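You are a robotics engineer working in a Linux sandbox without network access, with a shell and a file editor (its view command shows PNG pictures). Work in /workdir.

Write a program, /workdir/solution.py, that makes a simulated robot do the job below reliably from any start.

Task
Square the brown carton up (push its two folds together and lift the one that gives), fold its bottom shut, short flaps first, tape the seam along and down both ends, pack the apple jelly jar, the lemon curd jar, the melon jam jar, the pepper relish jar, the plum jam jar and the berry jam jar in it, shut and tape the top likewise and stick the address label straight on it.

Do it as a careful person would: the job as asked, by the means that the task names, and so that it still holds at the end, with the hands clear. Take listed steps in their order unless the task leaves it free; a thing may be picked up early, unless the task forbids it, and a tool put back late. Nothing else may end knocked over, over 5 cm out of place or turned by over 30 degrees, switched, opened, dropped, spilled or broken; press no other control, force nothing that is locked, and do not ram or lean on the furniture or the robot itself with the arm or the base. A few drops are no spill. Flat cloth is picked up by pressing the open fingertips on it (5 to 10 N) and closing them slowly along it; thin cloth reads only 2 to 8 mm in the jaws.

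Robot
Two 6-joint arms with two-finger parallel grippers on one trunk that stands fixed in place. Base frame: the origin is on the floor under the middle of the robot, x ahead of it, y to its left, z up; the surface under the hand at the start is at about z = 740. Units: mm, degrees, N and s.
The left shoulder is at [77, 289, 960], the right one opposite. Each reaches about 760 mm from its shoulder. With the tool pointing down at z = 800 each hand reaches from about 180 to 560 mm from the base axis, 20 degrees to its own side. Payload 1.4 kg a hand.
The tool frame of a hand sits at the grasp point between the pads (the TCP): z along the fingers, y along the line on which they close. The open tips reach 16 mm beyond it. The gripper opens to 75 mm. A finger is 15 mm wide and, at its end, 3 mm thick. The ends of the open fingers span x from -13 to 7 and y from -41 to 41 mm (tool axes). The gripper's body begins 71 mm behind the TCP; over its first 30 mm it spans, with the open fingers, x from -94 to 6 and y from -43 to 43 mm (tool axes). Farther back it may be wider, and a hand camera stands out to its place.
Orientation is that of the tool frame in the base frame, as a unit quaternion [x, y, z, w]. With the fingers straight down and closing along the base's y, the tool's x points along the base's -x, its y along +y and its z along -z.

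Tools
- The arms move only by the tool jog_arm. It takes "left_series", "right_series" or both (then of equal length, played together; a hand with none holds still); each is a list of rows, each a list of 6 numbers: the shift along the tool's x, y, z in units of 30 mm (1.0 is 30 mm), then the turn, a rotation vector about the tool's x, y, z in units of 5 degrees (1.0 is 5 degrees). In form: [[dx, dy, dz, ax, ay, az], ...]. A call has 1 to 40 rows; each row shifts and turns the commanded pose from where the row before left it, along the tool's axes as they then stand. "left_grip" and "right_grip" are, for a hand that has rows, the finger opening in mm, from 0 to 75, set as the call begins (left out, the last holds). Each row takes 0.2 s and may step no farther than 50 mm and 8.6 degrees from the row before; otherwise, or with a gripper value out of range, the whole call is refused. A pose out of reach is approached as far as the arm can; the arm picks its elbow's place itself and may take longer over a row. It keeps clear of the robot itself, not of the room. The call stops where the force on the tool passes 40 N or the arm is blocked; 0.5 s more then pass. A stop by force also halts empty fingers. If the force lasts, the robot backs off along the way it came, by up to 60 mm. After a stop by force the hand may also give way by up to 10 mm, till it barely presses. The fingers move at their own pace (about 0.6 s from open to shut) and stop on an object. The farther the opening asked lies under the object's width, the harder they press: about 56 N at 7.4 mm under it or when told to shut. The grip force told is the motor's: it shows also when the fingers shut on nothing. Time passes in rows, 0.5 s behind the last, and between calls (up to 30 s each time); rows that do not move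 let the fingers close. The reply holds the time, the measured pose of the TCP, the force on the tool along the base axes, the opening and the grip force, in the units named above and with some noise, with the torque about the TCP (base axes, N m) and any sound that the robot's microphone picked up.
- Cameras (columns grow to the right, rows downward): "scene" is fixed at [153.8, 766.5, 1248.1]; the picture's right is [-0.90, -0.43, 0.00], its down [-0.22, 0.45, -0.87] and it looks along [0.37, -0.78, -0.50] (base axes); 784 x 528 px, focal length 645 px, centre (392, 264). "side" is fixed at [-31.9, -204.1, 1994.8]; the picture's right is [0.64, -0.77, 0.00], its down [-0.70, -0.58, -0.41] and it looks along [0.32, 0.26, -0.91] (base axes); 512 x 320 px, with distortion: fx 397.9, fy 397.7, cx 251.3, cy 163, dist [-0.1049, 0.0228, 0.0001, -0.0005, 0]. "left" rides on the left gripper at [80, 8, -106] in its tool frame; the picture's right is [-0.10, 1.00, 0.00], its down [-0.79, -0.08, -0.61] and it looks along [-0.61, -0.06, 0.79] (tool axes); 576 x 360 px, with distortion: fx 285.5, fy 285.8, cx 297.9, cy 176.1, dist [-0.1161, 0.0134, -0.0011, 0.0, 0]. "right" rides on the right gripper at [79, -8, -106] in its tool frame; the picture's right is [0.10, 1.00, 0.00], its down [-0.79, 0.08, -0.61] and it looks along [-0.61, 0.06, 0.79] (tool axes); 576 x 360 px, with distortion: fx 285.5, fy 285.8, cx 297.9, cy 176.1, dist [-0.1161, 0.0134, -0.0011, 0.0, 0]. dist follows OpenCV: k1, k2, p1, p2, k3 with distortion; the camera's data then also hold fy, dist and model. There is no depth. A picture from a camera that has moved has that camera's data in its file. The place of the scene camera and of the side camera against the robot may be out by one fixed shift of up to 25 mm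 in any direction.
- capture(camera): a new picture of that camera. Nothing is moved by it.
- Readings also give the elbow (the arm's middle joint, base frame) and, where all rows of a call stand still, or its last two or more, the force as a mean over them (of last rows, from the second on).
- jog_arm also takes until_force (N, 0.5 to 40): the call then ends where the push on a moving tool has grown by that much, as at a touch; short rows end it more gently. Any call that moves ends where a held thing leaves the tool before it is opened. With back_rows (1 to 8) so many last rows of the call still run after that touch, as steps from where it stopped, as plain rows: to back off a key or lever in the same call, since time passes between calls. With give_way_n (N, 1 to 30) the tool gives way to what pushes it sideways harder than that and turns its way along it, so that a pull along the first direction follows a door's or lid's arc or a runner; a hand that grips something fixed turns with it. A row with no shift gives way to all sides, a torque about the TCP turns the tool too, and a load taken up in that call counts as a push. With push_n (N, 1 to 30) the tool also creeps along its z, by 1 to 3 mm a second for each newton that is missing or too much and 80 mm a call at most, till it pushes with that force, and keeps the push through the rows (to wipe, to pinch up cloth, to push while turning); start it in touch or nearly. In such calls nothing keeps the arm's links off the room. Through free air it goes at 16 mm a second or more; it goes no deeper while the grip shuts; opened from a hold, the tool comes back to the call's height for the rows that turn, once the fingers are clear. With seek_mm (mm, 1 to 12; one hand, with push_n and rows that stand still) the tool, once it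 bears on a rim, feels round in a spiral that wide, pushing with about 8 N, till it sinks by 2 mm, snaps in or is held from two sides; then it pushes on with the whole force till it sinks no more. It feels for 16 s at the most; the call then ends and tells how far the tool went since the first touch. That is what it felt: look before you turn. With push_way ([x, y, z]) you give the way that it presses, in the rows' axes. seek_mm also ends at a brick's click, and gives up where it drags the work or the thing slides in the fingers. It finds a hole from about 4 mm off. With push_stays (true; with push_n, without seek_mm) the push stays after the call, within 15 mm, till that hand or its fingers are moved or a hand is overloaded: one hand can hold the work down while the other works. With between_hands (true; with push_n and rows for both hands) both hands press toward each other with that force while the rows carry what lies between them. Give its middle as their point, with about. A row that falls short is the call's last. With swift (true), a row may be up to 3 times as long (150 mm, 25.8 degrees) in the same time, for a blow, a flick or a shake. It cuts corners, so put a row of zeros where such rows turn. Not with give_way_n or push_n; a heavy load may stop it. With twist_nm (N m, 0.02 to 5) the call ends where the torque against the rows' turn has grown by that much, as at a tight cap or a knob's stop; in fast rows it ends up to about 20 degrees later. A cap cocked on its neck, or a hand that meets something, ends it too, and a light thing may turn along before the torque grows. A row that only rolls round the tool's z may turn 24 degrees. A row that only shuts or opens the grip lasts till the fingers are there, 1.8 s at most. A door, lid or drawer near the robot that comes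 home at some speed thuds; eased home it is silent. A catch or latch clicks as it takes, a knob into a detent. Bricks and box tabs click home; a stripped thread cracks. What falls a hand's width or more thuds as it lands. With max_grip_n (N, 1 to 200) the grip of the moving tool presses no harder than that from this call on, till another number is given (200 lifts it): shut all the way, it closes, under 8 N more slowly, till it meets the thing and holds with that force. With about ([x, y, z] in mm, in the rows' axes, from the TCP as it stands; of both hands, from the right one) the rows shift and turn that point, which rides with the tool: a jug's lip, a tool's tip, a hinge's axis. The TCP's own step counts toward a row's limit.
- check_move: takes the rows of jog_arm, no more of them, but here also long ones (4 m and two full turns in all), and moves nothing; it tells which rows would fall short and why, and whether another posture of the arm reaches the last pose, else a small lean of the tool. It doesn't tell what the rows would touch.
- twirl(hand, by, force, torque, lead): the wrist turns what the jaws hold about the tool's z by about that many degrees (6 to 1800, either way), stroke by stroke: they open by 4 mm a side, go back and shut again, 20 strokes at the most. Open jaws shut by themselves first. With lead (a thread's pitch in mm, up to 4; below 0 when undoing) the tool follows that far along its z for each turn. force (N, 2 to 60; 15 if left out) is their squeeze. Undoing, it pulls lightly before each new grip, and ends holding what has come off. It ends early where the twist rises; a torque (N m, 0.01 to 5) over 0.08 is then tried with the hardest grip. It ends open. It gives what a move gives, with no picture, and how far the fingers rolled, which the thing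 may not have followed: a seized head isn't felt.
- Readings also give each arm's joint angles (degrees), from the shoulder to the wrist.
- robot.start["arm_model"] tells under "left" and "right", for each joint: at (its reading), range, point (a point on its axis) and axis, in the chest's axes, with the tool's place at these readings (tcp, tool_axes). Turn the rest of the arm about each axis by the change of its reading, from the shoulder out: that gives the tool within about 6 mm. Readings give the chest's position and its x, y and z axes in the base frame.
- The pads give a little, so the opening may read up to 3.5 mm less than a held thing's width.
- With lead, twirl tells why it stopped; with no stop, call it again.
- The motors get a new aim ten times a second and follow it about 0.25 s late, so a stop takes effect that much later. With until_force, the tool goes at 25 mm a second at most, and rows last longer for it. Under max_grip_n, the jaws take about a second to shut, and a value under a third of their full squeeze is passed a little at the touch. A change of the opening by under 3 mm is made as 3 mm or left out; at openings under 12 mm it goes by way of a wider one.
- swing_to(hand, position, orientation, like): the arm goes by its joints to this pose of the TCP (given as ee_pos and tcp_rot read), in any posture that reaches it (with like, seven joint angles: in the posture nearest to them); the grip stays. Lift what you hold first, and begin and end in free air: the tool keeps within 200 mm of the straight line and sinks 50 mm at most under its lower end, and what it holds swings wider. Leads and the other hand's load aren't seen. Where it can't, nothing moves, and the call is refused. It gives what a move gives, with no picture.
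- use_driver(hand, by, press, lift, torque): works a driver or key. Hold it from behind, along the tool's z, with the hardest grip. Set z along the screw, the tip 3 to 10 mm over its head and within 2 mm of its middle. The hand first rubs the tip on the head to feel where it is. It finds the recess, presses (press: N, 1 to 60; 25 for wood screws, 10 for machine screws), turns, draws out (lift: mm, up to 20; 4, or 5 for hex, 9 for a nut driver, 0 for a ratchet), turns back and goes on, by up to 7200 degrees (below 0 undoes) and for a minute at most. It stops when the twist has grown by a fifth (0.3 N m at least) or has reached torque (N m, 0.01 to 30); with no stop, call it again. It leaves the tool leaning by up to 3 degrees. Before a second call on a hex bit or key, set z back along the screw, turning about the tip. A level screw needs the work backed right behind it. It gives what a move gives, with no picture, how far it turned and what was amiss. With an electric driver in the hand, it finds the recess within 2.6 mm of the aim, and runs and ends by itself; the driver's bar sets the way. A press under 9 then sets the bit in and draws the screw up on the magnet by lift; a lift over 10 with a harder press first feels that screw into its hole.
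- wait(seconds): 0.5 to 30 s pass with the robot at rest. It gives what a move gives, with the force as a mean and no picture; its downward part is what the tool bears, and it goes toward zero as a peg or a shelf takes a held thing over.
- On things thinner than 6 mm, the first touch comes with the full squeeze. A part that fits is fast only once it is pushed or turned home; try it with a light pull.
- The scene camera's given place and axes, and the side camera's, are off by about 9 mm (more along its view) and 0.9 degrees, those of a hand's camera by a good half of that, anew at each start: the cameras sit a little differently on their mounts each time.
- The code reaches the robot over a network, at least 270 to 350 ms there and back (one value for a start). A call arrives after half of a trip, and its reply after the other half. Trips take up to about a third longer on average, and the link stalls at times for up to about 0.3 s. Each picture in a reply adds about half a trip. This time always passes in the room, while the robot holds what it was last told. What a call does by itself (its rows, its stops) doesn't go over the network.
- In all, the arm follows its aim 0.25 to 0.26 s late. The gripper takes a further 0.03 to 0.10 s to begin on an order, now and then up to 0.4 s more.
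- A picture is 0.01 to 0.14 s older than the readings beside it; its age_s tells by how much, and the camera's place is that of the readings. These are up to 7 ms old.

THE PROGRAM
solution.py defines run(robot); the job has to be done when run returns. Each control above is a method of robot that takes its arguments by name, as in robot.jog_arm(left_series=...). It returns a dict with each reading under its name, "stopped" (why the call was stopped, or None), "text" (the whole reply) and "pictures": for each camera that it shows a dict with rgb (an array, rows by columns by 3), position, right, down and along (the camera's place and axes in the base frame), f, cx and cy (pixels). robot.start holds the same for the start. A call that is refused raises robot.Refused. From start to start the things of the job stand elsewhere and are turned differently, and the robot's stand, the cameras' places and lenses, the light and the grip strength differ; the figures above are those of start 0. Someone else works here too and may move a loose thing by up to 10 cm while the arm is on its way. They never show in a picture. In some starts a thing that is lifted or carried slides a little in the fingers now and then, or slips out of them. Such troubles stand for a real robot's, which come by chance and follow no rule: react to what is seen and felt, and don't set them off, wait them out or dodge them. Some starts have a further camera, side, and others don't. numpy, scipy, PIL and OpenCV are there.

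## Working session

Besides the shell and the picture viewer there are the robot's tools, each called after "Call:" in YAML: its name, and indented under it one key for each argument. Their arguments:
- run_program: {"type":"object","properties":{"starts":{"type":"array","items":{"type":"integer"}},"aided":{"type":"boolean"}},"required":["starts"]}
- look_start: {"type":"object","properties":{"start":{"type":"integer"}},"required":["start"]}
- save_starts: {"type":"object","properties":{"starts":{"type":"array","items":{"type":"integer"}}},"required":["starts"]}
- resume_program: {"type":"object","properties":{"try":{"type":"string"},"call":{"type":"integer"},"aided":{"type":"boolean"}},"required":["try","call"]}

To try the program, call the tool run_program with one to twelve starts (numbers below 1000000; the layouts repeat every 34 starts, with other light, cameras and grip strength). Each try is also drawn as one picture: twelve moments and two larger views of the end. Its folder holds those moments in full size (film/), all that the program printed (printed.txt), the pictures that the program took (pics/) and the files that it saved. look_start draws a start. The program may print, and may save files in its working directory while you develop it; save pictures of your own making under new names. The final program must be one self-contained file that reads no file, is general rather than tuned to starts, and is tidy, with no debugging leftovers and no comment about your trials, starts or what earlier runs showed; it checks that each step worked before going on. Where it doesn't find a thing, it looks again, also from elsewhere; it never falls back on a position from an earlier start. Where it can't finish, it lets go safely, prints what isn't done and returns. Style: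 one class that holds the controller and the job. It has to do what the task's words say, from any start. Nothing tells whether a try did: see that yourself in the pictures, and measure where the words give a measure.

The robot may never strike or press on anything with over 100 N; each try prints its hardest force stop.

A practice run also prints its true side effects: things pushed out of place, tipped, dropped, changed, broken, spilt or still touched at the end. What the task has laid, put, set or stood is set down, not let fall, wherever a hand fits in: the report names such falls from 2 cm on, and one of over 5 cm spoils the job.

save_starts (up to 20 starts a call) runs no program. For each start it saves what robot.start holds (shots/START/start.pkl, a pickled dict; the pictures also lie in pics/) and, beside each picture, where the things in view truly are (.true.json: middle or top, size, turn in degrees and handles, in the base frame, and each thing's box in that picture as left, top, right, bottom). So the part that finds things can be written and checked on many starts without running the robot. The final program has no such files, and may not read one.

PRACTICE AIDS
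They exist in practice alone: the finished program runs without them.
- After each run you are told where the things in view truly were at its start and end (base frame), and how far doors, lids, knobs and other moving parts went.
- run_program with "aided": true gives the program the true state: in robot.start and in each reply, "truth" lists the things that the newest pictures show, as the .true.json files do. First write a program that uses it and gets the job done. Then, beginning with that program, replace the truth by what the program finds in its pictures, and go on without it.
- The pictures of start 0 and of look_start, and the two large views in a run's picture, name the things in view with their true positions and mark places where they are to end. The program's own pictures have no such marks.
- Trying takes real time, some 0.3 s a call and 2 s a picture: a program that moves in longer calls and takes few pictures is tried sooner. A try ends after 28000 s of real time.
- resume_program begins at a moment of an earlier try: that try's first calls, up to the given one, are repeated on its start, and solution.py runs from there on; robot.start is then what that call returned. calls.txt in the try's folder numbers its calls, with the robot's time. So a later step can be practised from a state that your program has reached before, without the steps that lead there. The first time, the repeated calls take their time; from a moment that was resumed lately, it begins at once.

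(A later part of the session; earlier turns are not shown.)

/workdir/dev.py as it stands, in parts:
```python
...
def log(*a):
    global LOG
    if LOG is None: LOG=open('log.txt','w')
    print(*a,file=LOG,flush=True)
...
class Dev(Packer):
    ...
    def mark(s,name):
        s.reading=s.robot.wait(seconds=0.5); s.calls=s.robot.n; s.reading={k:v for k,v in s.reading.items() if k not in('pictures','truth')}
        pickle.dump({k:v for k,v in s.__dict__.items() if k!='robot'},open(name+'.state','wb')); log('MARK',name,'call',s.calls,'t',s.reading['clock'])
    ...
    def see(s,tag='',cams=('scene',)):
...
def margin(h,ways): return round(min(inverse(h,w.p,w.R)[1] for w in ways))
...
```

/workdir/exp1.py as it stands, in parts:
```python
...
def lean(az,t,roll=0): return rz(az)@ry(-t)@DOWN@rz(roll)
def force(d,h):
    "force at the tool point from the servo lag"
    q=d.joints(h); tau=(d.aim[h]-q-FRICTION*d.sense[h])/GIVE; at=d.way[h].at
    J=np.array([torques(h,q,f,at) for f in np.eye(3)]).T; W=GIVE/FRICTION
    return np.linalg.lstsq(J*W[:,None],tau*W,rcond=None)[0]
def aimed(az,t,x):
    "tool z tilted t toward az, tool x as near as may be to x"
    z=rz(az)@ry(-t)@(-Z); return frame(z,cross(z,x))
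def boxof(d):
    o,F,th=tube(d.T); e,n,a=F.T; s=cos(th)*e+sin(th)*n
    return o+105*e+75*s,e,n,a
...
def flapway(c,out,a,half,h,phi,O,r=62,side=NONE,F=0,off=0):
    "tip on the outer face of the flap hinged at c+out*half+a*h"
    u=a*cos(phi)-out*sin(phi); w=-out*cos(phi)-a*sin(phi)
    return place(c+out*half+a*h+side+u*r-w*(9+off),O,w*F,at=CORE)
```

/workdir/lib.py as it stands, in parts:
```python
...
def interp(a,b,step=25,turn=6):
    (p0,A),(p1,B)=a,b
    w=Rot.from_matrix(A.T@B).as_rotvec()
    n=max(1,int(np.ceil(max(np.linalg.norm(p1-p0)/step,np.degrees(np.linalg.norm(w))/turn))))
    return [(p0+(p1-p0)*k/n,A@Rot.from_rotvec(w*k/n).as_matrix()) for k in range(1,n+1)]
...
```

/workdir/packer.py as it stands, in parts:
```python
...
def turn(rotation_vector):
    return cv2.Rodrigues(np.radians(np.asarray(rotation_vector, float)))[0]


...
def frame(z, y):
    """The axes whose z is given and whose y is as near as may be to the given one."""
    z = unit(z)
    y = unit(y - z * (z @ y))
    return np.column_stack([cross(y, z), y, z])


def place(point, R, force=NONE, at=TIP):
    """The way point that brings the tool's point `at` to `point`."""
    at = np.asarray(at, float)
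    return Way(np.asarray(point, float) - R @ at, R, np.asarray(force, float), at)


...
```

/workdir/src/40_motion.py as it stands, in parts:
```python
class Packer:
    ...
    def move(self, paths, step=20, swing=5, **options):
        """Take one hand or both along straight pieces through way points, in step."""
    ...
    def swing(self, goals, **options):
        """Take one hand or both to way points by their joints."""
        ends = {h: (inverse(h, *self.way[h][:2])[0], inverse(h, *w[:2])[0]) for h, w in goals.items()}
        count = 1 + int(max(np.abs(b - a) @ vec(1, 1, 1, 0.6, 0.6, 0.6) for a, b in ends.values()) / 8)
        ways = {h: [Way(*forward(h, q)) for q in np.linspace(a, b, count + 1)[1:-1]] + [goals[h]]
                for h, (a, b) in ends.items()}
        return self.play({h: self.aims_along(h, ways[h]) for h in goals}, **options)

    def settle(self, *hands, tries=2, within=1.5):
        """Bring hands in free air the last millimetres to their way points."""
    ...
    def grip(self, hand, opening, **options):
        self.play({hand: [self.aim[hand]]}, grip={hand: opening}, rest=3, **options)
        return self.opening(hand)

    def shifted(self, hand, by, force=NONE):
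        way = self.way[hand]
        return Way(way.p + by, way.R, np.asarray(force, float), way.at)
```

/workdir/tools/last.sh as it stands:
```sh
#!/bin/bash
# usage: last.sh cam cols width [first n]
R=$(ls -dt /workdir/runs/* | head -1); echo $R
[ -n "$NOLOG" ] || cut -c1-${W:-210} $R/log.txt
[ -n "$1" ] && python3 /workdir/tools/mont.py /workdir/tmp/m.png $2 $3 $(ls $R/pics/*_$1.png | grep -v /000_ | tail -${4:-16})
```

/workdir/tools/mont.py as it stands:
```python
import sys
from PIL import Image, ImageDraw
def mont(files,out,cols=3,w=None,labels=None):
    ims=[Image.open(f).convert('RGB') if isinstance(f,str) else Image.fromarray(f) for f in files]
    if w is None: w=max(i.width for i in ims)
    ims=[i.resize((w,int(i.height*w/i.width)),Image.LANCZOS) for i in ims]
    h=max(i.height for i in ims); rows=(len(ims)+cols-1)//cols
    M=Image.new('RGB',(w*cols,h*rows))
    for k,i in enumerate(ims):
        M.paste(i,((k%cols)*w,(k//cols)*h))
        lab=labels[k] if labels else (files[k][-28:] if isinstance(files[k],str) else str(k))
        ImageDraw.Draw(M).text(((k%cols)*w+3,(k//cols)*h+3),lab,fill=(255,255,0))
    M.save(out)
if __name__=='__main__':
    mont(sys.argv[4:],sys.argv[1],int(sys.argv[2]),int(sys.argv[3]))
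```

Call:
resume_program:
  try: "039_start0"
  call: 113
  aided: true

```text
start 0: the program ran to its end; ended at 271 s after 34 calls; force stops 0; side effects: parcel front bottom is still touched; picture: runs/041_start0/film.png
truly, at the start (base frame, mm): brown carton middle [380.0, 230.0, 742.0], turned -90.0 degrees; apple jelly jar middle [265.0, -85.0, 761.0], turned -99.0 degrees; brown carton inside top [335.0, 230.0, 818.0], turned -90.0 degrees; lemon curd jar middle [234.0, -181.0, 761.0], turned -174.0 degrees; melon jam jar middle [347.0, -85.0, 761.0], turned -81.0 degrees; pepper relish jar middle [356.0, -225.0, 761.0], turned -9.0 degrees; plum jam jar middle [450.0, -66.0, 761.0], turned -143.0 degrees; berry jam jar middle [552.0, 11.0, 761.0], turned 52.0 degrees; address label middle [550.0, -160.0, 815.0], turned -90.0 degrees; brown carton back bottom flap middle [291.0, 80.0, 751.0], turned to 0.0 degrees (shut 90.0, open 0.0); brown carton back wall middle [380.0, 80.0, 751.0], turned to 178.0 degrees (shut 90.0, open 0.0); brown carton right bottom flap middle [295.0, 50.0, 744.0], turned to -0.0 degrees (shut 90.0, open 0.0); brown carton right wall middle [380.0, 50.0, 744.0], turned to 2.0 degrees (shut 90.0, open 0.0); brown carton front bottom flap middle [291.0, 230.0, 742.0], turned to 0.0 degrees (shut 90.0, open 0.0); brown carton back top flap middle [469.0, 80.0, 751.0], turned to 0.0 degrees (shut 90.0, open 0.0); brown carton left bottom flap middle [295.0, 260.0, 748.0], turned to 0.0 degrees (shut 90.0, open 0.0)
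truly, at the end (base frame, mm): brown carton middle [330.0, 25.0, 866.0], turned -89.0 degrees; apple jelly jar middle [265.0, -85.0, 761.0], turned -99.0 degrees; brown carton inside top [407.0, 26.0, 911.0], turned -89.0 degrees; lemon curd jar middle [234.0, -181.0, 761.0], turned -174.0 degrees; melon jam jar middle [355.0, -401.0, 761.0], turned -136.0 degrees; pepper relish jar middle [356.0, -225.0, 761.0], turned -9.0 degrees; plum jam jar middle [454.0, -405.0, 761.0], turned 171.0 degrees; berry jam jar middle [556.0, -376.0, 761.0], turned 9.0 degrees; address label middle [550.0, -159.0, 815.0], turned -90.0 degrees; brown carton front bottom flap middle [329.0, 25.0, 955.0], turned to -1.2 degrees (shut 90.0, open 0.0); brown carton right bottom flap middle [410.0, -46.0, 907.0], turned to 100.1 degrees (shut 90.0, open 0.0); brown carton left bottom flap middle [405.0, 130.0, 951.0], turned to 0.0 degrees (shut 90.0, open 0.0); brown carton back bottom flap middle [483.0, 21.0, 955.0], turned to 0.2 degrees (shut 90.0, open 0.0); brown carton right wall middle [409.0, -84.0, 866.0], turned to 87.4 degrees (shut 90.0, open 0.0); brown carton left wall middle [405.0, 130.0, 866.0], turned to 87.4 degrees (shut 90.0, open 0.0); brown carton back wall middle [484.0, 21.0, 866.0], turned to 92.6 degrees (shut 90.0, open 0.0)
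truly, parts that move: brown carton back bottom flap turns from 90 (shut) to 0 (open) degrees: 0 at the start, 0 to 1.3 on the way, 0.2 at the end; brown carton back wall turns from 90 (shut) to 0 (open) degrees: 178 at the start, 85.5 to 178 on the way, 92.6 at the end; brown carton right bottom flap turns from 90 (shut) to 0 (open) degrees: -0 at the start, -0 to 126.4 on the way, 100.1 at the end; brown carton right wall turns from 90 (shut) to 0 (open) degrees: 2 at the start, 2 to 94.5 on the way, 87.4 at the end; brown carton front bottom flap turns from 90 (shut) to 0 (open) degrees: 0 at the start, -1.3 to 0 on the way, -1.2 at the end; brown carton back top flap turns from 90 (shut) to 0 (open) degrees: 0 at the start, 0 to 0 on the way, 0 at the end; brown carton left bottom flap turns from 90 (shut) to 0 (open) degrees: 0 at the start, 0 to 0 on the way, 0 at the end; brown carton left wall turns from 90 (shut) to 0 (open) degrees: 46.1 at the start, 44.6 to 94.5 on the way, 87.4 at the end
```

```bash
cd /workdir; W=200 tools/last.sh scene 4 390 12
```

```text
/workdir/runs/041_start0
resumed 039_start0/pinch drift [array([0.2, 0. , 0. ]), array([ 0. ,  0.1, -0.1])]
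T moved root=[329.0, 25.0, 867.0] yaw=-89.0 tilt=90 bbf=1 fbf=-0 ftf=1 lbf=0 ltf=-0 lw=48 rbf=-0
MARK pinch call 117 t 229.9
31
T (np.float64(47.8), 0) root=[329.0, 24.0, 867.0] yaw=-89.0 tilt=90 bbf=1 bw=132 fbf=-0 lbf=0 lw=48 rbf=1 rw=48
      F [ 0.7  0.4 -0.2]
T (60, 3) root=[330.0, 23.0, 866.0] yaw=-88.0 tilt=90 bbf=0 bw=119 fbf=-1 lbf=0 lw=61 rbf=4 rw=61
      F [-0.1  0.4  1.3]
T (75, 7) root=[331.0, 23.0, 866.0] yaw=-88.0 tilt=90 bbf=0 bw=104 fbf=-1 lbf=0 lw=76 rbf=8 rw=76
      F [ 0.5  2.1 -0.2]
T (86, 10) root=[331.0, 23.0, 866.0] yaw=-88.0 tilt=90 bbf=0 bw=95 fbf=-1 lbf=0 lw=85 rbf=11 rw=85
      F [ 0.1  2.6 -0.7]
T (90, 20) root=[331.0, 24.0, 866.0] yaw=-88.0 tilt=90 bbf=0 bw=86 fbf=-1 lbf=0 lw=94 rbf=17 rw=94
      F [-0.   2.7 -1.6]
T (90, 30) root=[331.0, 24.0, 866.0] yaw=-88.0 tilt=90 bbf=0 bw=86 fbf=-1 lbf=0 lw=94 rbf=26 rw=94
      F [ 0.1  2.  -1.7]
T (90, 50) root=[331.0, 24.0, 866.0] yaw=-88.0 tilt=90 bbf=0 bw=86 fbf=-1 lbf=0 lw=94 rbf=44 rw=94
      F [ 0.5  1.8 -3. ]
T (90, 70) root=[332.0, 24.0, 866.0] yaw=-88.0 tilt=90 bbf=0 bw=87 fbf=-1 lbf=0 lw=93 rbf=61 rw=93
      F [ 0.2  1.  -3.7]
T (90, 85) root=[332.0, 26.0, 866.0] yaw=-87.0 tilt=90 bbf=0 bw=88 fbf=-0 lbf=0 lw=92 rbf=62 rw=92
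      F [  2.4   3.4 -10.3]
T (90, 100) root=[333.0, 30.0, 866.0] yaw=-86.0 tilt=90 bbf=0 bw=92 fbf=-1 lbf=0 lw=88 rbf=98 rw=88
      F [-1.2 -0.9 -1.4]
T (90, 115) root=[332.0, 28.0, 866.0] yaw=-87.0 tilt=90 bbf=0 bw=93 fbf=-1 lbf=0 rbf=110 rtf=1 rw=87
      F [-0.8 -1.9 -2.4]
T (90, 130) root=[330.0, 25.0, 866.0] yaw=-89.0 tilt=90 bbf=0 bw=93 fbf=-1 lbf=0 rbf=126 rtf=1 rw=87
      F [-1.4 -3.6 -0.9]
T back root=[330.0, 25.0, 866.0] yaw=-89.0 tilt=90 bbf=0 bw=93 fbf=-1 lbf=0 lw=87 rbf=100 rw=87
MARK flap1 call 147 t 271.2
```

```bash
cd /workdir
cat > solution.py <<'E'
import sys; sys.path.insert(0,'/workdir')
from exp1 import *
@safe
def run(robot):
    d=Dev(robot,'041_start0/flap1'); at=vec(-3,0,8)
    d.go(R,d.shifted(R,[-10,-90,50]))
    d.grip(L,40); d.go(L,d.shifted(L,[0,15,50]),place([340,260,1030],lean(0,20))); d.see('free'); c,e,n,a=boxof(d)
    def tip(h,p,**k):
        out=-e*SIDE[h]
        return flapway(c,out,a,105,47.5,p,aimed(-SIDE[h]*70,np.interp(p,[0,90],[45,20]),out),**k)
    P=c-77*n+e*75+a*(126-22); O=turn(n*20)@frame(-a,n)
    if O[:,0]@e<0: O=O@rz(180)
    log(margin(R,[place(P+Z*50,O,at=at),place(P,O,at=at)]))
    d.swing({R:place(P+Z*50+e*15,O,at=at)},grip={R:40}); d.settle(R); d.go(R,place(P,O,at=at),step=10); log(d.grip(R,0)); d.see('pinch'); d.mark('pinchR')
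    c,e,n,a=boxof(d)
    d.swing({L:tip(L,0,off=35)},grip={L:0}); d.settle(L)
    for p in (0,15,30,50,70,90,105,118):
        d.go(L,tip(L,p,F=min(3,p/8)),step=6); d.see(p); log('      F',force(d,L))
    d.go(L,*[tip(L,p) for p in (110,90,70,50,30)],step=6); d.see('back'); d.mark('shorts')
    def long(h,out,p,**k):
        return flapway(c,out,a,77,51.5,p,aimed(-SIDE[h]*75,35,-e*SIDE[h]),side=-e*SIDE[h]*55,r=60,**k)
    log(margin(L,[long(L,n,p,off=15) for p in (0,45,90)]))
    w=long(L,n,0,off=20); d.go(L,d.shifted(L,[0,10,50]),Way(w.p+Z*45,w.R),w,exact=True)
    for p in (0,15,30,50,70,85,92):
        d.go(L,long(L,n,p,F=min(5,p/6),off=-3),step=6); d.see(p); log('      F',force(d,L))
    d.mark('back')
    d.grip(R,40); d.go(R,d.shifted(R,[0,-15,45])); d.see('R free')
    w=long(R,-n,0,off=20); d.go(R,Way(w.p+Z*45,w.R),w,exact=True,grip=0)
    for p in (0,15,30,50,70,85,92):
        d.go(R,long(R,-n,p,F=min(5,p/6),off=-3),step=6); d.see(p); log('      F',force(d,R))
    d.mark('longs')
    d.move({L:[long(L,n,p) for p in (80,60,40)],R:[long(R,-n,p) for p in (80,60,40)]},step=5); d.move({h:[d.shifted(h,[-20,SIDE[h]*100,50])] for h in HANDS}); d.see('released'); d.mark('released')
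E
```

```text
(no output)
```

Call:
resume_program:
  try: "041_start0"
  call: 147
  aided: true

```text
start 0: the program ran to its end; ended at 384 s after 73 calls; force stops 0; side effects: none; picture: runs/042_start0/film.png
truly, at the start (base frame, mm): brown carton middle [380.0, 230.0, 742.0], turned -90.0 degrees; apple jelly jar middle [265.0, -85.0, 761.0], turned -99.0 degrees; brown carton inside top [335.0, 230.0, 818.0], turned -90.0 degrees; lemon curd jar middle [234.0, -181.0, 761.0], turned -174.0 degrees; melon jam jar middle [347.0, -85.0, 761.0], turned -81.0 degrees; pepper relish jar middle [356.0, -225.0, 761.0], turned -9.0 degrees; plum jam jar middle [450.0, -66.0, 761.0], turned -143.0 degrees; berry jam jar middle [552.0, 11.0, 761.0], turned 52.0 degrees; address label middle [550.0, -160.0, 815.0], turned -90.0 degrees; brown carton back bottom flap middle [291.0, 80.0, 751.0], turned to 0.0 degrees (shut 90.0, open 0.0); brown carton back wall middle [380.0, 80.0, 751.0], turned to 178.0 degrees (shut 90.0, open 0.0); brown carton right bottom flap middle [295.0, 50.0, 744.0], turned to -0.0 degrees (shut 90.0, open 0.0); brown carton right wall middle [380.0, 50.0, 744.0], turned to 2.0 degrees (shut 90.0, open 0.0); brown carton front bottom flap middle [291.0, 230.0, 742.0], turned to 0.0 degrees (shut 90.0, open 0.0); brown carton back top flap middle [469.0, 80.0, 751.0], turned to 0.0 degrees (shut 90.0, open 0.0); brown carton left bottom flap middle [295.0, 260.0, 748.0], turned to 0.0 degrees (shut 90.0, open 0.0)
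truly, at the end (base frame, mm): brown carton middle [347.0, -38.0, 866.0], turned -47.0 degrees; apple jelly jar middle [265.0, -85.0, 761.0], turned -99.0 degrees; brown carton inside top [403.0, 14.0, 911.0], turned -47.0 degrees; lemon curd jar middle [234.0, -181.0, 761.0], turned -174.0 degrees; melon jam jar middle [355.0, -401.0, 761.0], turned -136.0 degrees; pepper relish jar middle [356.0, -225.0, 761.0], turned -9.0 degrees; plum jam jar middle [454.0, -405.0, 761.0], turned 171.0 degrees; berry jam jar middle [556.0, -376.0, 761.0], turned 9.0 degrees; address label middle [550.0, -159.0, 815.0], turned -90.0 degrees; brown carton front bottom flap middle [347.0, -38.0, 955.0], turned to 0.7 degrees (shut 90.0, open 0.0); brown carton back bottom flap middle [464.0, 61.0, 955.0], turned to 0.5 degrees (shut 90.0, open 0.0); brown carton left bottom flap middle [355.0, 64.0, 931.0], turned to 61.5 degrees (shut 90.0, open 0.0); brown carton right bottom flap middle [455.0, -40.0, 927.0], turned to 69.2 degrees (shut 90.0, open 0.0); brown carton left wall middle [333.0, 90.0, 866.0], turned to 87.4 degrees (shut 90.0, open 0.0); brown carton back wall middle [464.0, 61.0, 866.0], turned to 92.6 degrees (shut 90.0, open 0.0); brown carton right wall middle [478.0, -67.0, 866.0], turned to 87.4 degrees (shut 90.0, open 0.0)
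truly, parts that move: brown carton back bottom flap turns from 90 (shut) to 0 (open) degrees: 0 at the start, 0 to 6.4 on the way, 0.5 at the end; brown carton back wall turns from 90 (shut) to 0 (open) degrees: 178 at the start, 85.5 to 178 on the way, 92.6 at the end; brown carton right bottom flap turns from 90 (shut) to 0 (open) degrees: -0 at the start, -0 to 126.4 on the way, 69.2 at the end; brown carton right wall turns from 90 (shut) to 0 (open) degrees: 2 at the start, 2 to 94.5 on the way, 87.4 at the end; brown carton front bottom flap turns from 90 (shut) to 0 (open) degrees: 0 at the start, -1.3 to 5 on the way, 0.7 at the end; brown carton back top flap turns from 90 (shut) to 0 (open) degrees: 0 at the start, 0 to 0 on the way, 0 at the end; brown carton left bottom flap turns from 90 (shut) to 0 (open) degrees: 0 at the start, 0 to 113.3 on the way, 61.5 at the end; brown carton left wall turns from 90 (shut) to 0 (open) degrees: 45.8 at the start, 45.8 to 94.5 on the way, 87.4 at the end
```

```bash
cd /workdir; W=200 tools/last.sh scene 4 390 16; ls runs/011*/ runs/012* | head -30
```

```text
/workdir/runs/042_start0
resumed 041_start0/flap1 drift [array([0.1, 0.1, 0. ]), array([-0.1, -0.1, -0.1])]
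T free root=[330.0, 25.0, 866.0] yaw=-89.0 tilt=90 bbf=0 bw=93 fbf=-1 lbf=0 lw=87 rbf=100 rw=87
12
2.6
T pinch root=[330.0, 25.0, 866.0] yaw=-89.0 tilt=90 bbf=0 bw=93 fbf=-1 lbf=0 rbf=100 rtf=1 rw=87
MARK pinchR call 157 t 293.3
T 0 root=[330.0, 25.0, 866.0] yaw=-89.0 tilt=90 bbf=0 bw=93 fbf=-1 lbf=1 lw=87 rbf=99 rw=87
      F [-0.1 -0.3  0.1]
T 15 root=[330.0, 25.0, 866.0] yaw=-89.0 tilt=90 bbf=0 bw=93 fbf=-1 lbf=13 lw=87 rbf=99 rw=87
      F [-0.6 -2.3 -0.1]
T 30 root=[330.0, 25.0, 866.0] yaw=-89.0 tilt=90 bbf=0 bw=93 fbf=-1 lbf=27 lw=87 rbf=99 rw=87
      F [-0.5 -2.8 -0.9]
T 50 root=[330.0, 25.0, 866.0] yaw=-89.0 tilt=90 bbf=0 bw=93 fbf=-1 lbf=43 lw=87 rbf=99 rw=87
      F [-0.4 -2.3 -2.2]
T 70 root=[330.0, 25.0, 866.0] yaw=-89.0 tilt=90 bbf=0 bw=93 fbf=-1 lbf=62 lw=87 rbf=99 rw=87
      F [-0.3 -1.  -2.7]
T 90 root=[330.0, 25.0, 866.0] yaw=-89.0 tilt=90 bbf=0 bw=93 fbf=-1 lbf=80 lw=87 rbf=99 rw=87
      F [-0.1 -0.2 -2.7]
T 105 root=[330.0, 25.0, 866.0] yaw=-89.0 tilt=90 bbf=0 bw=93 fbf=-1 lbf=100 lw=87 rbf=69 rw=87
      F [-0.5  0.8 -2. ]
T 118 root=[330.0, 25.0, 866.0] yaw=-89.0 tilt=90 bbf=0 bw=93 fbf=-1 lbf=113 ltf=-0 lw=87 rbf=69
      F [-0.5  1.1 -2.1]
T back root=[331.0, 25.0, 866.0] yaw=-89.0 tilt=90 bbf=0 bw=93 fbf=-1 lbf=90 lw=87 rbf=69 rw=87
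MARK shorts call 179 t 326.9
19
T 0 root=[330.0, 25.0, 866.0] yaw=-89.0 tilt=90 bbf=1 bw=93 fbf=-0 lbf=61 lw=87 rbf=69 rw=87
      F [-1.8  0.3  0.8]
T 15 root=[322.0, 25.0, 866.0] yaw=-89.0 tilt=88 bbf=4 bw=91 fbf=3 lbf=61 lw=89 rbf=69 rw=89
      F [-3.7 -1.1 -1.6]
T 30 root=[312.0, 25.0, 865.0] yaw=-89.0 tilt=88 bbf=6 bw=91 fbf=5 lbf=61 lw=89 rbf=69 rw=90
      F [-5.6 -2.  -4. ]
T 50 root=[307.0, 24.0, 864.0] yaw=-88.0 tilt=89 bbf=6 bw=91 fbf=4 lbf=61 lw=89 rbf=69 rw=89
      F [-5.7 -2.6 -6.6]
T 70 root=[307.0, 24.0, 864.0] yaw=-88.0 tilt=89 bbf=6 bw=91 fbf=4 lbf=61 lw=89 rbf=69 rw=89
      F [ -3.1  -4.4 -11.3]
T 85 root=[308.0, 24.0, 864.0] yaw=-88.0 tilt=89 bbf=6 bw=91 fbf=4 lbf=61 lw=89 rbf=69 rw=89
      F [ -1.1  -5.2 -13.5]
T 92 root=[310.0, 24.0, 865.0] yaw=-88.0 tilt=89 bbf=6 bw=91 fbf=3 lbf=61 lw=89 rbf=69 rw=89
      F [ -1.   -5.1 -13.7]
MARK back call 197 t 351.0
T R free root=[296.0, 4.0, 866.0] yaw=-82.0 tilt=90 bbf=6 bw=91 fbf=1 lbf=61 lw=89 rbf=69 rw=89
T 0 root=[296.0, 4.0, 866.0] yaw=-82.0 tilt=90 bbf=6 bw=91 fbf=4 lbf=61 lw=89 rbf=69 rw=89
      F [ 3.8  0.7 -1.4]
T 15 root=[313.0, -11.0, 866.0] yaw=-75.0 tilt=90 bbf=6 bw=91 fbf=4 lbf=61 lw=89 rbf=70 rw=89
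      F [ 5.8  2.1 -2.5]
T 30 root=[330.0, -20.0, 866.0] yaw=-69.0 tilt=90 bbf=6 bw=91 fbf=5 lbf=61 lw=89 rbf=70 rw=89
      F [ 6.9  2.5 -3.3]
T 50 root=[338.0, -22.0, 866.0] yaw=-67.0 tilt=90 bbf=6 bw=90 fbf=5 lbf=61 lw=90 rbf=70 rw=90
      F [ 6.8  2.8 -5.9]
T 70 root=[341.0, -22.0, 866.0] yaw=-67.0 tilt=90 bbf=6 bw=90 fbf=5 lbf=61 lw=90 rbf=70 rw=90
      F [  7.3   2.9 -10. ]
T 85 root=[343.0, -21.0, 866.0] yaw=-67.0 tilt=90 bbf=6 bw=90 fbf=5 lbf=61 lw=90 rbf=70 rw=90
      F [  7.    2.7 -11.5]
T 92 root=[344.0, -20.0, 866.0] yaw=-67.0 tilt=90 bbf=6 bw=90 fbf=5 lbf=62 lw=90 rbf=70 rw=90
      F [  6.7   3.  -12.8]
MARK longs call 216 t 375.4
T released root=[347.0, -38.0, 866.0] yaw=-47.0 tilt=90 bbf=0 bw=93 fbf=1 lbf=62 lw=87 rbf=69 rw=87
MARK released call 220 t 383.9
runs/011_start0/:
calls.txt
film
film.png
log.txt
pics
printed.txt
solution.py

runs/012_start0:
calls.txt
cmds.pkl
film
film.png
log.txt
pics
printed.txt
solution.py
```

```bash
cd /workdir
cat > solution.py <<'E'
import sys; sys.path.insert(0,'/workdir')
from exp1 import *
@safe
def run(robot):
    d=Dev(robot,'042_start0/shorts'); c,e,n,a=boxof(d)
    def tip(p,**k): return flapway(c,-e,a,106.5,47.5,p,aimed(-72,55,-e),r=38,side=n*15,**k)
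    log(margin(L,[tip(p) for p in (60,95)]))
    d.go(L,tip(40,off=10),tip(60),tip(80,F=3),tip(97,F=4.5),step=6); d.see('L holds')
    d.grip(R,40); d.go(R,d.shifted(R,[0,-15,50])); d.see('R free'); c,e,n,a=boxof(d)
    O=turn(-e*-20)@frame(-a,-e); log(O)
    def both(h,y,F=0): return place(c+a*(49.5+h)-n*25+e*y,O,-a*F)
    log(margin(R,[both(80,7),both(0,0)]))
    d.swing({R:both(95,20)},grip={R:75}); d.go(R,both(45,7),exact=True); d.see('above',('scene','right'))
    d.go(R,both(24,6,1),both(10,3,2.5),both(-3,1,4),step=5); d.see('both',('scene','right'))
    d.go(L,tip(90),tip(70,off=20),d.shifted(L,[0,60,70]),step=8); d.see('L free'); d.mark('both'); c,e,n,a=boxof(d)
    def long(h,out,p,y=55,**k):
        return flapway(c,out,a,77,51.5,p,aimed(-SIDE[h]*80,45,-e*SIDE[h]),side=-e*SIDE[h]*y,r=60,**k)
    log(margin(L,[long(L,n,p,off=15) for p in (0,45,90)]))
    w=long(L,n,0,off=20); d.go(L,Way(w.p+[0,90,10],w.R),w,exact=True)
    for p in (0,15,30,50,65):
        d.go(L,long(L,n,p,F=min(4,p/6),off=-3),step=6); d.see(p); log('      F',force(d,L))
    d.go(R,both(20,0),both(95,30)); d.see('R up')
    d.go(L,long(L,n,80,F=4,off=-3),long(L,n,92,F=7,off=-3),step=6); d.see('back'); d.mark('back'); c,e,n,a=boxof(d)
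    w=long(R,-n,0,off=20); d.go(R,Way(w.p+Z*50,w.R),w,exact=True,grip=0)
    for p in (0,15,30,50,70,85,92):
        d.go(R,long(R,-n,p,F=min(5,p/6),off=-3),step=6); d.see(p); log('      F',force(d,R))
    d.mark('longs')
    d.move({L:[long(L,n,p) for p in (80,60,40)],R:[long(R,-n,p) for p in (80,60,40)]},step=5); d.move({h:[d.shifted(h,[-20,SIDE[h]*100,50])] for h in HANDS}); d.see('released'); d.mark('released')
E
```

```text
(no output)
```

Call:
resume_program:
  try: "042_start0"
  call: 179
  aided: true

```text
start 0: the program ran to its end; ended at 352 s after 16 calls; force stops 0; side effects: parcel left bottom is still touched; parcel right bottom is still touched; picture: runs/043_start0/film.png
truly, at the start (base frame, mm): brown carton middle [380.0, 230.0, 742.0], turned -90.0 degrees; apple jelly jar middle [265.0, -85.0, 761.0], turned -99.0 degrees; brown carton inside top [335.0, 230.0, 818.0], turned -90.0 degrees; lemon curd jar middle [234.0, -181.0, 761.0], turned -174.0 degrees; melon jam jar middle [347.0, -85.0, 761.0], turned -81.0 degrees; pepper relish jar middle [356.0, -225.0, 761.0], turned -9.0 degrees; plum jam jar middle [450.0, -66.0, 761.0], turned -143.0 degrees; berry jam jar middle [552.0, 11.0, 761.0], turned 52.0 degrees; address label middle [550.0, -160.0, 815.0], turned -90.0 degrees; brown carton back bottom flap middle [291.0, 80.0, 751.0], turned to 0.0 degrees (shut 90.0, open 0.0); brown carton back wall middle [380.0, 80.0, 751.0], turned to 178.0 degrees (shut 90.0, open 0.0); brown carton right bottom flap middle [295.0, 50.0, 744.0], turned to -0.0 degrees (shut 90.0, open 0.0); brown carton right wall middle [380.0, 50.0, 744.0], turned to 2.0 degrees (shut 90.0, open 0.0); brown carton front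 bottom flap middle [291.0, 230.0, 742.0], turned to 0.0 degrees (shut 90.0, open 0.0); brown carton back top flap middle [469.0, 80.0, 751.0], turned to 0.0 degrees (shut 90.0, open 0.0); brown carton left bottom flap middle [295.0, 260.0, 748.0], turned to 0.0 degrees (shut 90.0, open 0.0)
truly, at the end (base frame, mm): brown carton middle [330.0, 25.0, 866.0], turned -89.0 degrees; apple jelly jar middle [265.0, -85.0, 761.0], turned -99.0 degrees; brown carton inside top [407.0, 26.0, 911.0], turned -89.0 degrees; lemon curd jar middle [234.0, -181.0, 761.0], turned -174.0 degrees; melon jam jar middle [355.0, -401.0, 761.0], turned -136.0 degrees; pepper relish jar middle [356.0, -225.0, 761.0], turned -9.0 degrees; plum jam jar middle [454.0, -405.0, 761.0], turned 171.0 degrees; berry jam jar middle [556.0, -376.0, 761.0], turned 9.0 degrees; address label middle [550.0, -159.0, 815.0], turned -90.0 degrees; brown carton left bottom flap middle [405.0, 92.0, 908.0], turned to 98.3 degrees (shut 90.0, open 0.0); brown carton front bottom flap middle [330.0, 25.0, 955.0], turned to -0.8 degrees (shut 90.0, open 0.0); brown carton left wall middle [406.0, 130.0, 866.0], turned to 87.4 degrees (shut 90.0, open 0.0); brown carton right bottom flap middle [410.0, -46.0, 907.0], turned to 99.3 degrees (shut 90.0, open 0.0); brown carton back bottom flap middle [484.0, 21.0, 955.0], turned to -0.3 degrees (shut 90.0, open 0.0); brown carton back wall middle [484.0, 21.0, 866.0], turned to 92.6 degrees (shut 90.0, open 0.0); brown carton right wall middle [409.0, -84.0, 866.0], turned to 87.4 degrees (shut 90.0, open 0.0)
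truly, parts that move: brown carton back bottom flap turns from 90 (shut) to 0 (open) degrees: 0 at the start, -0.3 to 0.2 on the way, -0.3 at the end; brown carton back wall turns from 90 (shut) to 0 (open) degrees: 178 at the start, 92.6 to 178 on the way, 92.6 at the end; brown carton right bottom flap turns from 90 (shut) to 0 (open) degrees: -0 at the start, -0 to 100.1 on the way, 99.3 at the end; brown carton right wall turns from 90 (shut) to 0 (open) degrees: 2 at the start, 2 to 87.4 on the way, 87.4 at the end; brown carton front bottom flap turns from 90 (shut) to 0 (open) degrees: 0 at the start, -1.2 to 0 on the way, -0.8 at the end; brown carton back top flap turns from 90 (shut) to 0 (open) degrees: 0 at the start, 0 to 0 on the way, 0 at the end; brown carton left bottom flap turns from 90 (shut) to 0 (open) degrees: 0 at the start, 0 to 113.3 on the way, 98.3 at the end; brown carton left wall turns from 90 (shut) to 0 (open) degrees: 87.4 at the start, 87.3 to 87.4 on the way, 87.4 at the end
```

```bash
cd /workdir; W=200 tools/last.sh scene 4 390 20
```

```text
/workdir/runs/043_start0
resumed 042_start0/shorts drift [array([0.2, 0.3, 0.1]), array([-0.1, -0.2, -0.1])]
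45
T L holds root=[331.0, 25.0, 866.0] yaw=-89.0 tilt=90 bbf=0 bw=93 fbf=-1 lbf=104 lw=87 rbf=69 rw=87
T R free root=[331.0, 25.0, 866.0] yaw=-89.0 tilt=90 bbf=0 bw=93 fbf=-1 lbf=104 ltf=-0 lw=87 rbf=69
[[-0.9 -0.   0.3]
 [-0.   1.   0. ]
 [-0.3  0.  -0.9]]
8
T above root=[331.0, 25.0, 866.0] yaw=-89.0 tilt=90 bbf=0 bw=93 fbf=-1 lbf=105 ltf=-0 lw=87 rbf=69
T both root=[331.0, 25.0, 866.0] yaw=-89.0 tilt=90 bbf=-0 bw=93 fbf=-1 lbf=106 lw=87 rbf=99 rw=87
   !! 194  ['left hand out of reach, approached as far as the arm can: row 2 (row 2: the arm would meet the other arm; short by 13.0 mm and 2.0 degrees)']
T ABORT root=[330.0, 25.0, 866.0] yaw=-89.0 tilt=90 bbf=-0 bw=93 fbf=-1 lbf=98 lw=87 rbf=99 rw=87
```

```bash
cd /workdir; python - <<'E'
import cv2,glob,numpy as np
fs=sorted(glob.glob('runs/043_start0/pics/*_scene.png'))[-2:]+sorted(glob.glob('runs/043_start0/pics/*_right.png'))[-2:]
ims=[cv2.resize(cv2.imread(f),(784,528)) for f in fs]
cv2.imwrite('tmp/m.png',np.vstack([np.hstack(ims[:2]),np.hstack(ims[2:])]))
E
sed -i "s/d.go(L,tip(90),tip(70,off=20),d.shifted(L,\[0,60,70\]),step=8)/d.go(L,d.shifted(L,[0,10,15]),d.shifted(L,[0,90,60]),step=8)/" solution.py
```

```text
(no output)
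```

View /workdir/tmp/m.png

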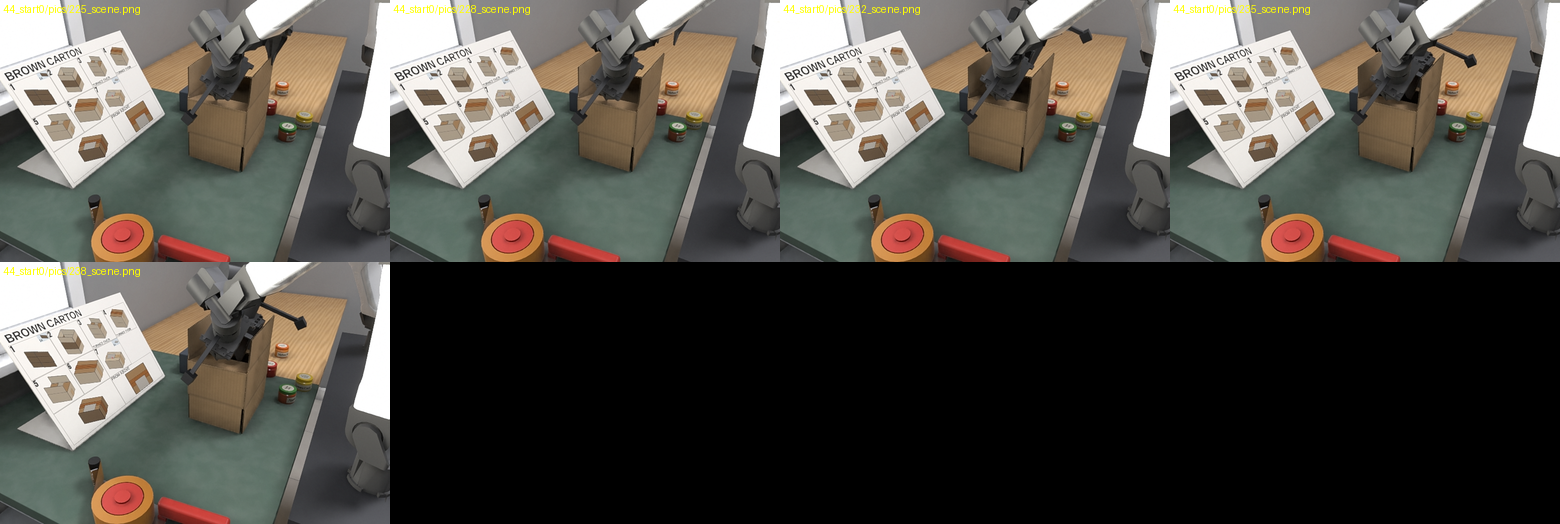

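Call:
resume_program:
  try: "042_start0"
  call: 179
  aided: true

```text
start 0: the program ran to its end; ended at 351 s after 15 calls; force stops 0; side effects: parcel left bottom is still touched; parcel right bottom is still touched; picture: runs/044_start0/film.png
truly, at the start (base frame, mm): brown carton middle [380.0, 230.0, 742.0], turned -90.0 degrees; apple jelly jar middle [265.0, -85.0, 761.0], turned -99.0 degrees; brown carton inside top [335.0, 230.0, 818.0], turned -90.0 degrees; lemon curd jar middle [234.0, -181.0, 761.0], turned -174.0 degrees; melon jam jar middle [347.0, -85.0, 761.0], turned -81.0 degrees; pepper relish jar middle [356.0, -225.0, 761.0], turned -9.0 degrees; plum jam jar middle [450.0, -66.0, 761.0], turned -143.0 degrees; berry jam jar middle [552.0, 11.0, 761.0], turned 52.0 degrees; address label middle [550.0, -160.0, 815.0], turned -90.0 degrees; brown carton back bottom flap middle [291.0, 80.0, 751.0], turned to 0.0 degrees (shut 90.0, open 0.0); brown carton back wall middle [380.0, 80.0, 751.0], turned to 178.0 degrees (shut 90.0, open 0.0); brown carton right bottom flap middle [295.0, 50.0, 744.0], turned to -0.0 degrees (shut 90.0, open 0.0); brown carton right wall middle [380.0, 50.0, 744.0], turned to 2.0 degrees (shut 90.0, open 0.0); brown carton front bottom flap middle [291.0, 230.0, 742.0], turned to 0.0 degrees (shut 90.0, open 0.0); brown carton back top flap middle [469.0, 80.0, 751.0], turned to 0.0 degrees (shut 90.0, open 0.0); brown carton left bottom flap middle [295.0, 260.0, 748.0], turned to 0.0 degrees (shut 90.0, open 0.0)
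truly, at the end (base frame, mm): brown carton middle [331.0, 25.0, 866.0], turned -89.0 degrees; apple jelly jar middle [265.0, -85.0, 761.0], turned -99.0 degrees; brown carton inside top [407.0, 26.0, 911.0], turned -89.0 degrees; lemon curd jar middle [234.0, -181.0, 761.0], turned -174.0 degrees; melon jam jar middle [355.0, -401.0, 761.0], turned -136.0 degrees; pepper relish jar middle [356.0, -225.0, 761.0], turned -9.0 degrees; plum jam jar middle [454.0, -405.0, 761.0], turned 171.0 degrees; berry jam jar middle [556.0, -376.0, 761.0], turned 9.0 degrees; address label middle [550.0, -159.0, 815.0], turned -90.0 degrees; brown carton left bottom flap middle [405.0, 92.0, 908.0], turned to 98.1 degrees (shut 90.0, open 0.0); brown carton front bottom flap middle [330.0, 25.0, 955.0], turned to -0.8 degrees (shut 90.0, open 0.0); brown carton left wall middle [406.0, 130.0, 866.0], turned to 87.4 degrees (shut 90.0, open 0.0); brown carton right bottom flap middle [410.0, -46.0, 907.0], turned to 98.7 degrees (shut 90.0, open 0.0); brown carton back bottom flap middle [484.0, 21.0, 955.0], turned to -0.2 degrees (shut 90.0, open 0.0); brown carton right wall middle [409.0, -84.0, 866.0], turned to 87.4 degrees (shut 90.0, open 0.0); brown carton back wall middle [484.0, 21.0, 866.0], turned to 92.6 degrees (shut 90.0, open 0.0)
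truly, parts that move: brown carton back bottom flap turns from 90 (shut) to 0 (open) degrees: 0 at the start, -0.2 to 0.2 on the way, -0.2 at the end; brown carton back wall turns from 90 (shut) to 0 (open) degrees: 178 at the start, 92.6 to 178 on the way, 92.6 at the end; brown carton right bottom flap turns from 90 (shut) to 0 (open) degrees: -0 at the start, -0 to 98.7 on the way, 98.7 at the end; brown carton right wall turns from 90 (shut) to 0 (open) degrees: 2 at the start, 2 to 87.4 on the way, 87.4 at the end; brown carton front bottom flap turns from 90 (shut) to 0 (open) degrees: 0 at the start, -0.9 to 0 on the way, -0.8 at the end; brown carton back top flap turns from 90 (shut) to 0 (open) degrees: 0 at the start, 0 to 0 on the way, 0 at the end; brown carton left bottom flap turns from 90 (shut) to 0 (open) degrees: 0 at the start, 0 to 104.2 on the way, 98.1 at the end; brown carton left wall turns from 90 (shut) to 0 (open) degrees: 87.4 at the start, 87.3 to 87.4 on the way, 87.4 at the end
```

```bash
cd /workdir; W=200 tools/last.sh scene 4 390 16 | tail -n +11
```

```text
T both root=[331.0, 25.0, 866.0] yaw=-89.0 tilt=90 bbf=-0 bw=93 fbf=-1 lbf=104 lw=87 rbf=98 rw=87
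   !! 193  ['left hand out of reach, approached as far as the arm can: row 2 (row 2: the arm would meet the other arm; short by 3.0 mm and 1.0 degrees)']
T ABORT root=[331.0, 25.0, 866.0] yaw=-89.0 tilt=90 bbf=-0 bw=93 fbf=-1 lbf=98 lw=87 rbf=99 rw=87
```

```bash
cd /workdir; sed -i "s/aimed(-72,55,-e),r=38/aimed(-72,64,-e),r=30/; s/tip(97,F=4.5)/tip(90,F=5)/; s/both(-3,1,4)/both(3,1,4)/; s/both(10,3,2.5)/both(13,3,2.5)/" solution.py
```

```text
(no output)
```

Call:
resume_program:
  try: "042_start0"
  call: 179
  aided: true

```text
start 0: the program ran to its end; ended at 364 s after 21 calls; force stops 0; side effects: parcel left bottom is still touched; parcel right bottom is still touched; picture: runs/045_start0/film.png
truly, at the start (base frame, mm): brown carton middle [380.0, 230.0, 742.0], turned -90.0 degrees; apple jelly jar middle [265.0, -85.0, 761.0], turned -99.0 degrees; brown carton inside top [335.0, 230.0, 818.0], turned -90.0 degrees; lemon curd jar middle [234.0, -181.0, 761.0], turned -174.0 degrees; melon jam jar middle [347.0, -85.0, 761.0], turned -81.0 degrees; pepper relish jar middle [356.0, -225.0, 761.0], turned -9.0 degrees; plum jam jar middle [450.0, -66.0, 761.0], turned -143.0 degrees; berry jam jar middle [552.0, 11.0, 761.0], turned 52.0 degrees; address label middle [550.0, -160.0, 815.0], turned -90.0 degrees; brown carton back bottom flap middle [291.0, 80.0, 751.0], turned to 0.0 degrees (shut 90.0, open 0.0); brown carton back wall middle [380.0, 80.0, 751.0], turned to 178.0 degrees (shut 90.0, open 0.0); brown carton right bottom flap middle [295.0, 50.0, 744.0], turned to -0.0 degrees (shut 90.0, open 0.0); brown carton right wall middle [380.0, 50.0, 744.0], turned to 2.0 degrees (shut 90.0, open 0.0);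 brown carton front bottom flap middle [291.0, 230.0, 742.0], turned to 0.0 degrees (shut 90.0, open 0.0); brown carton back top flap middle [469.0, 80.0, 751.0], turned to 0.0 degrees (shut 90.0, open 0.0); brown carton left bottom flap middle [295.0, 260.0, 748.0], turned to 0.0 degrees (shut 90.0, open 0.0)
truly, at the end (base frame, mm): brown carton middle [331.0, 25.0, 866.0], turned -89.0 degrees; apple jelly jar middle [265.0, -85.0, 761.0], turned -99.0 degrees; brown carton inside top [408.0, 26.0, 911.0], turned -89.0 degrees; lemon curd jar middle [234.0, -181.0, 761.0], turned -174.0 degrees; melon jam jar middle [355.0, -401.0, 761.0], turned -136.0 degrees; pepper relish jar middle [356.0, -225.0, 761.0], turned -9.0 degrees; plum jam jar middle [454.0, -405.0, 761.0], turned 171.0 degrees; berry jam jar middle [556.0, -376.0, 761.0], turned 9.0 degrees; address label middle [550.0, -159.0, 815.0], turned -90.0 degrees; brown carton front bottom flap middle [330.0, 25.0, 955.0], turned to -0.8 degrees (shut 90.0, open 0.0); brown carton back bottom flap middle [485.0, 20.0, 955.0], turned to -0.1 degrees (shut 90.0, open 0.0); brown carton right bottom flap middle [410.0, -46.0, 911.0], turned to 93.9 degrees (shut 90.0, open 0.0); brown carton left bottom flap middle [405.0, 91.0, 911.0], turned to 94.0 degrees (shut 90.0, open 0.0); brown carton right wall middle [409.0, -84.0, 866.0], turned to 87.4 degrees (shut 90.0, open 0.0); brown carton back wall middle [484.0, 20.0, 866.0], turned to 92.6 degrees (shut 90.0, open 0.0); brown carton left wall middle [406.0, 129.0, 866.0], turned to 87.4 degrees (shut 90.0, open 0.0)
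truly, parts that move: brown carton back bottom flap turns from 90 (shut) to 0 (open) degrees: 0 at the start, -0.1 to 0.2 on the way, -0.1 at the end; brown carton back wall turns from 90 (shut) to 0 (open) degrees: 178 at the start, 92.6 to 178 on the way, 92.6 at the end; brown carton right bottom flap turns from 90 (shut) to 0 (open) degrees: -0 at the start, -0 to 93.9 on the way, 93.9 at the end; brown carton right wall turns from 90 (shut) to 0 (open) degrees: 2 at the start, 2 to 87.4 on the way, 87.4 at the end; brown carton front bottom flap turns from 90 (shut) to 0 (open) degrees: 0 at the start, -0.9 to 0 on the way, -0.8 at the end; brown carton back top flap turns from 90 (shut) to 0 (open) degrees: 0 at the start, 0 to 0 on the way, 0 at the end; brown carton left bottom flap turns from 90 (shut) to 0 (open) degrees: 0 at the start, 0 to 104.1 on the way, 94 at the end; brown carton left wall turns from 90 (shut) to 0 (open) degrees: 87.4 at the start, 87.3 to 87.4 on the way, 87.4 at the end
```

```bash
cd /workdir; W=200 tools/last.sh scene 4 390 16 | tail -n +4
```

```text
T L holds root=[331.0, 25.0, 866.0] yaw=-89.0 tilt=90 bbf=0 bw=93 fbf=-1 lbf=103 ltf=-0 lw=87 rbf=69
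T R free root=[331.0, 25.0, 866.0] yaw=-89.0 tilt=90 bbf=0 bw=93 fbf=-1 lbf=104 ltf=-0 lw=87 rbf=69
[[-0.9 -0.   0.3]
 [-0.   1.   0. ]
 [-0.3  0.  -0.9]]
8
T above root=[331.0, 25.0, 866.0] yaw=-89.0 tilt=90 bbf=0 bw=93 fbf=-1 lbf=104 ltf=-0 lw=87 rbf=69
T both root=[331.0, 25.0, 866.0] yaw=-89.0 tilt=90 bbf=-0 bw=93 fbf=-1 lbf=104 lw=87 rbf=93 rw=87
T L free root=[331.0, 25.0, 866.0] yaw=-89.0 tilt=90 bbf=-0 bw=93 fbf=-1 lbf=94 lw=87 rbf=94 rw=87
MARK both call 196 t 356.8
23
   !! 199  ['left hand out of reach, approached as far as the arm can: row 1 (row 1: the arm would meet the other arm; short by 8.0 mm and 2.0 degrees)']
T ABORT root=[331.0, 25.0, 866.0] yaw=-89.0 tilt=90 bbf=-0 bw=93 fbf=-1 lbf=94 lw=87 rbf=94 rw=87
```

```bash
cd /workdir; tail -5 runs/045_start0/calls.txt; cp $(ls runs/045_start0/pics/*_scene.png | tail -1) tmp/m.png; ls runs/045_start0/film
```

```text
196 356.8 s wait
197 360.3 s jog_arm
198 361.8 s jog_arm
199 362.8 s jog_arm
200 363.2 s capture
00_325s.png
01_331s.png
02_331s.png
03_335s.png
04_345s.png
05_345s.png
06_350s.png
07_350s.png
08_355s.png
09_363s.png
10_363s.png
11_364s.png
```

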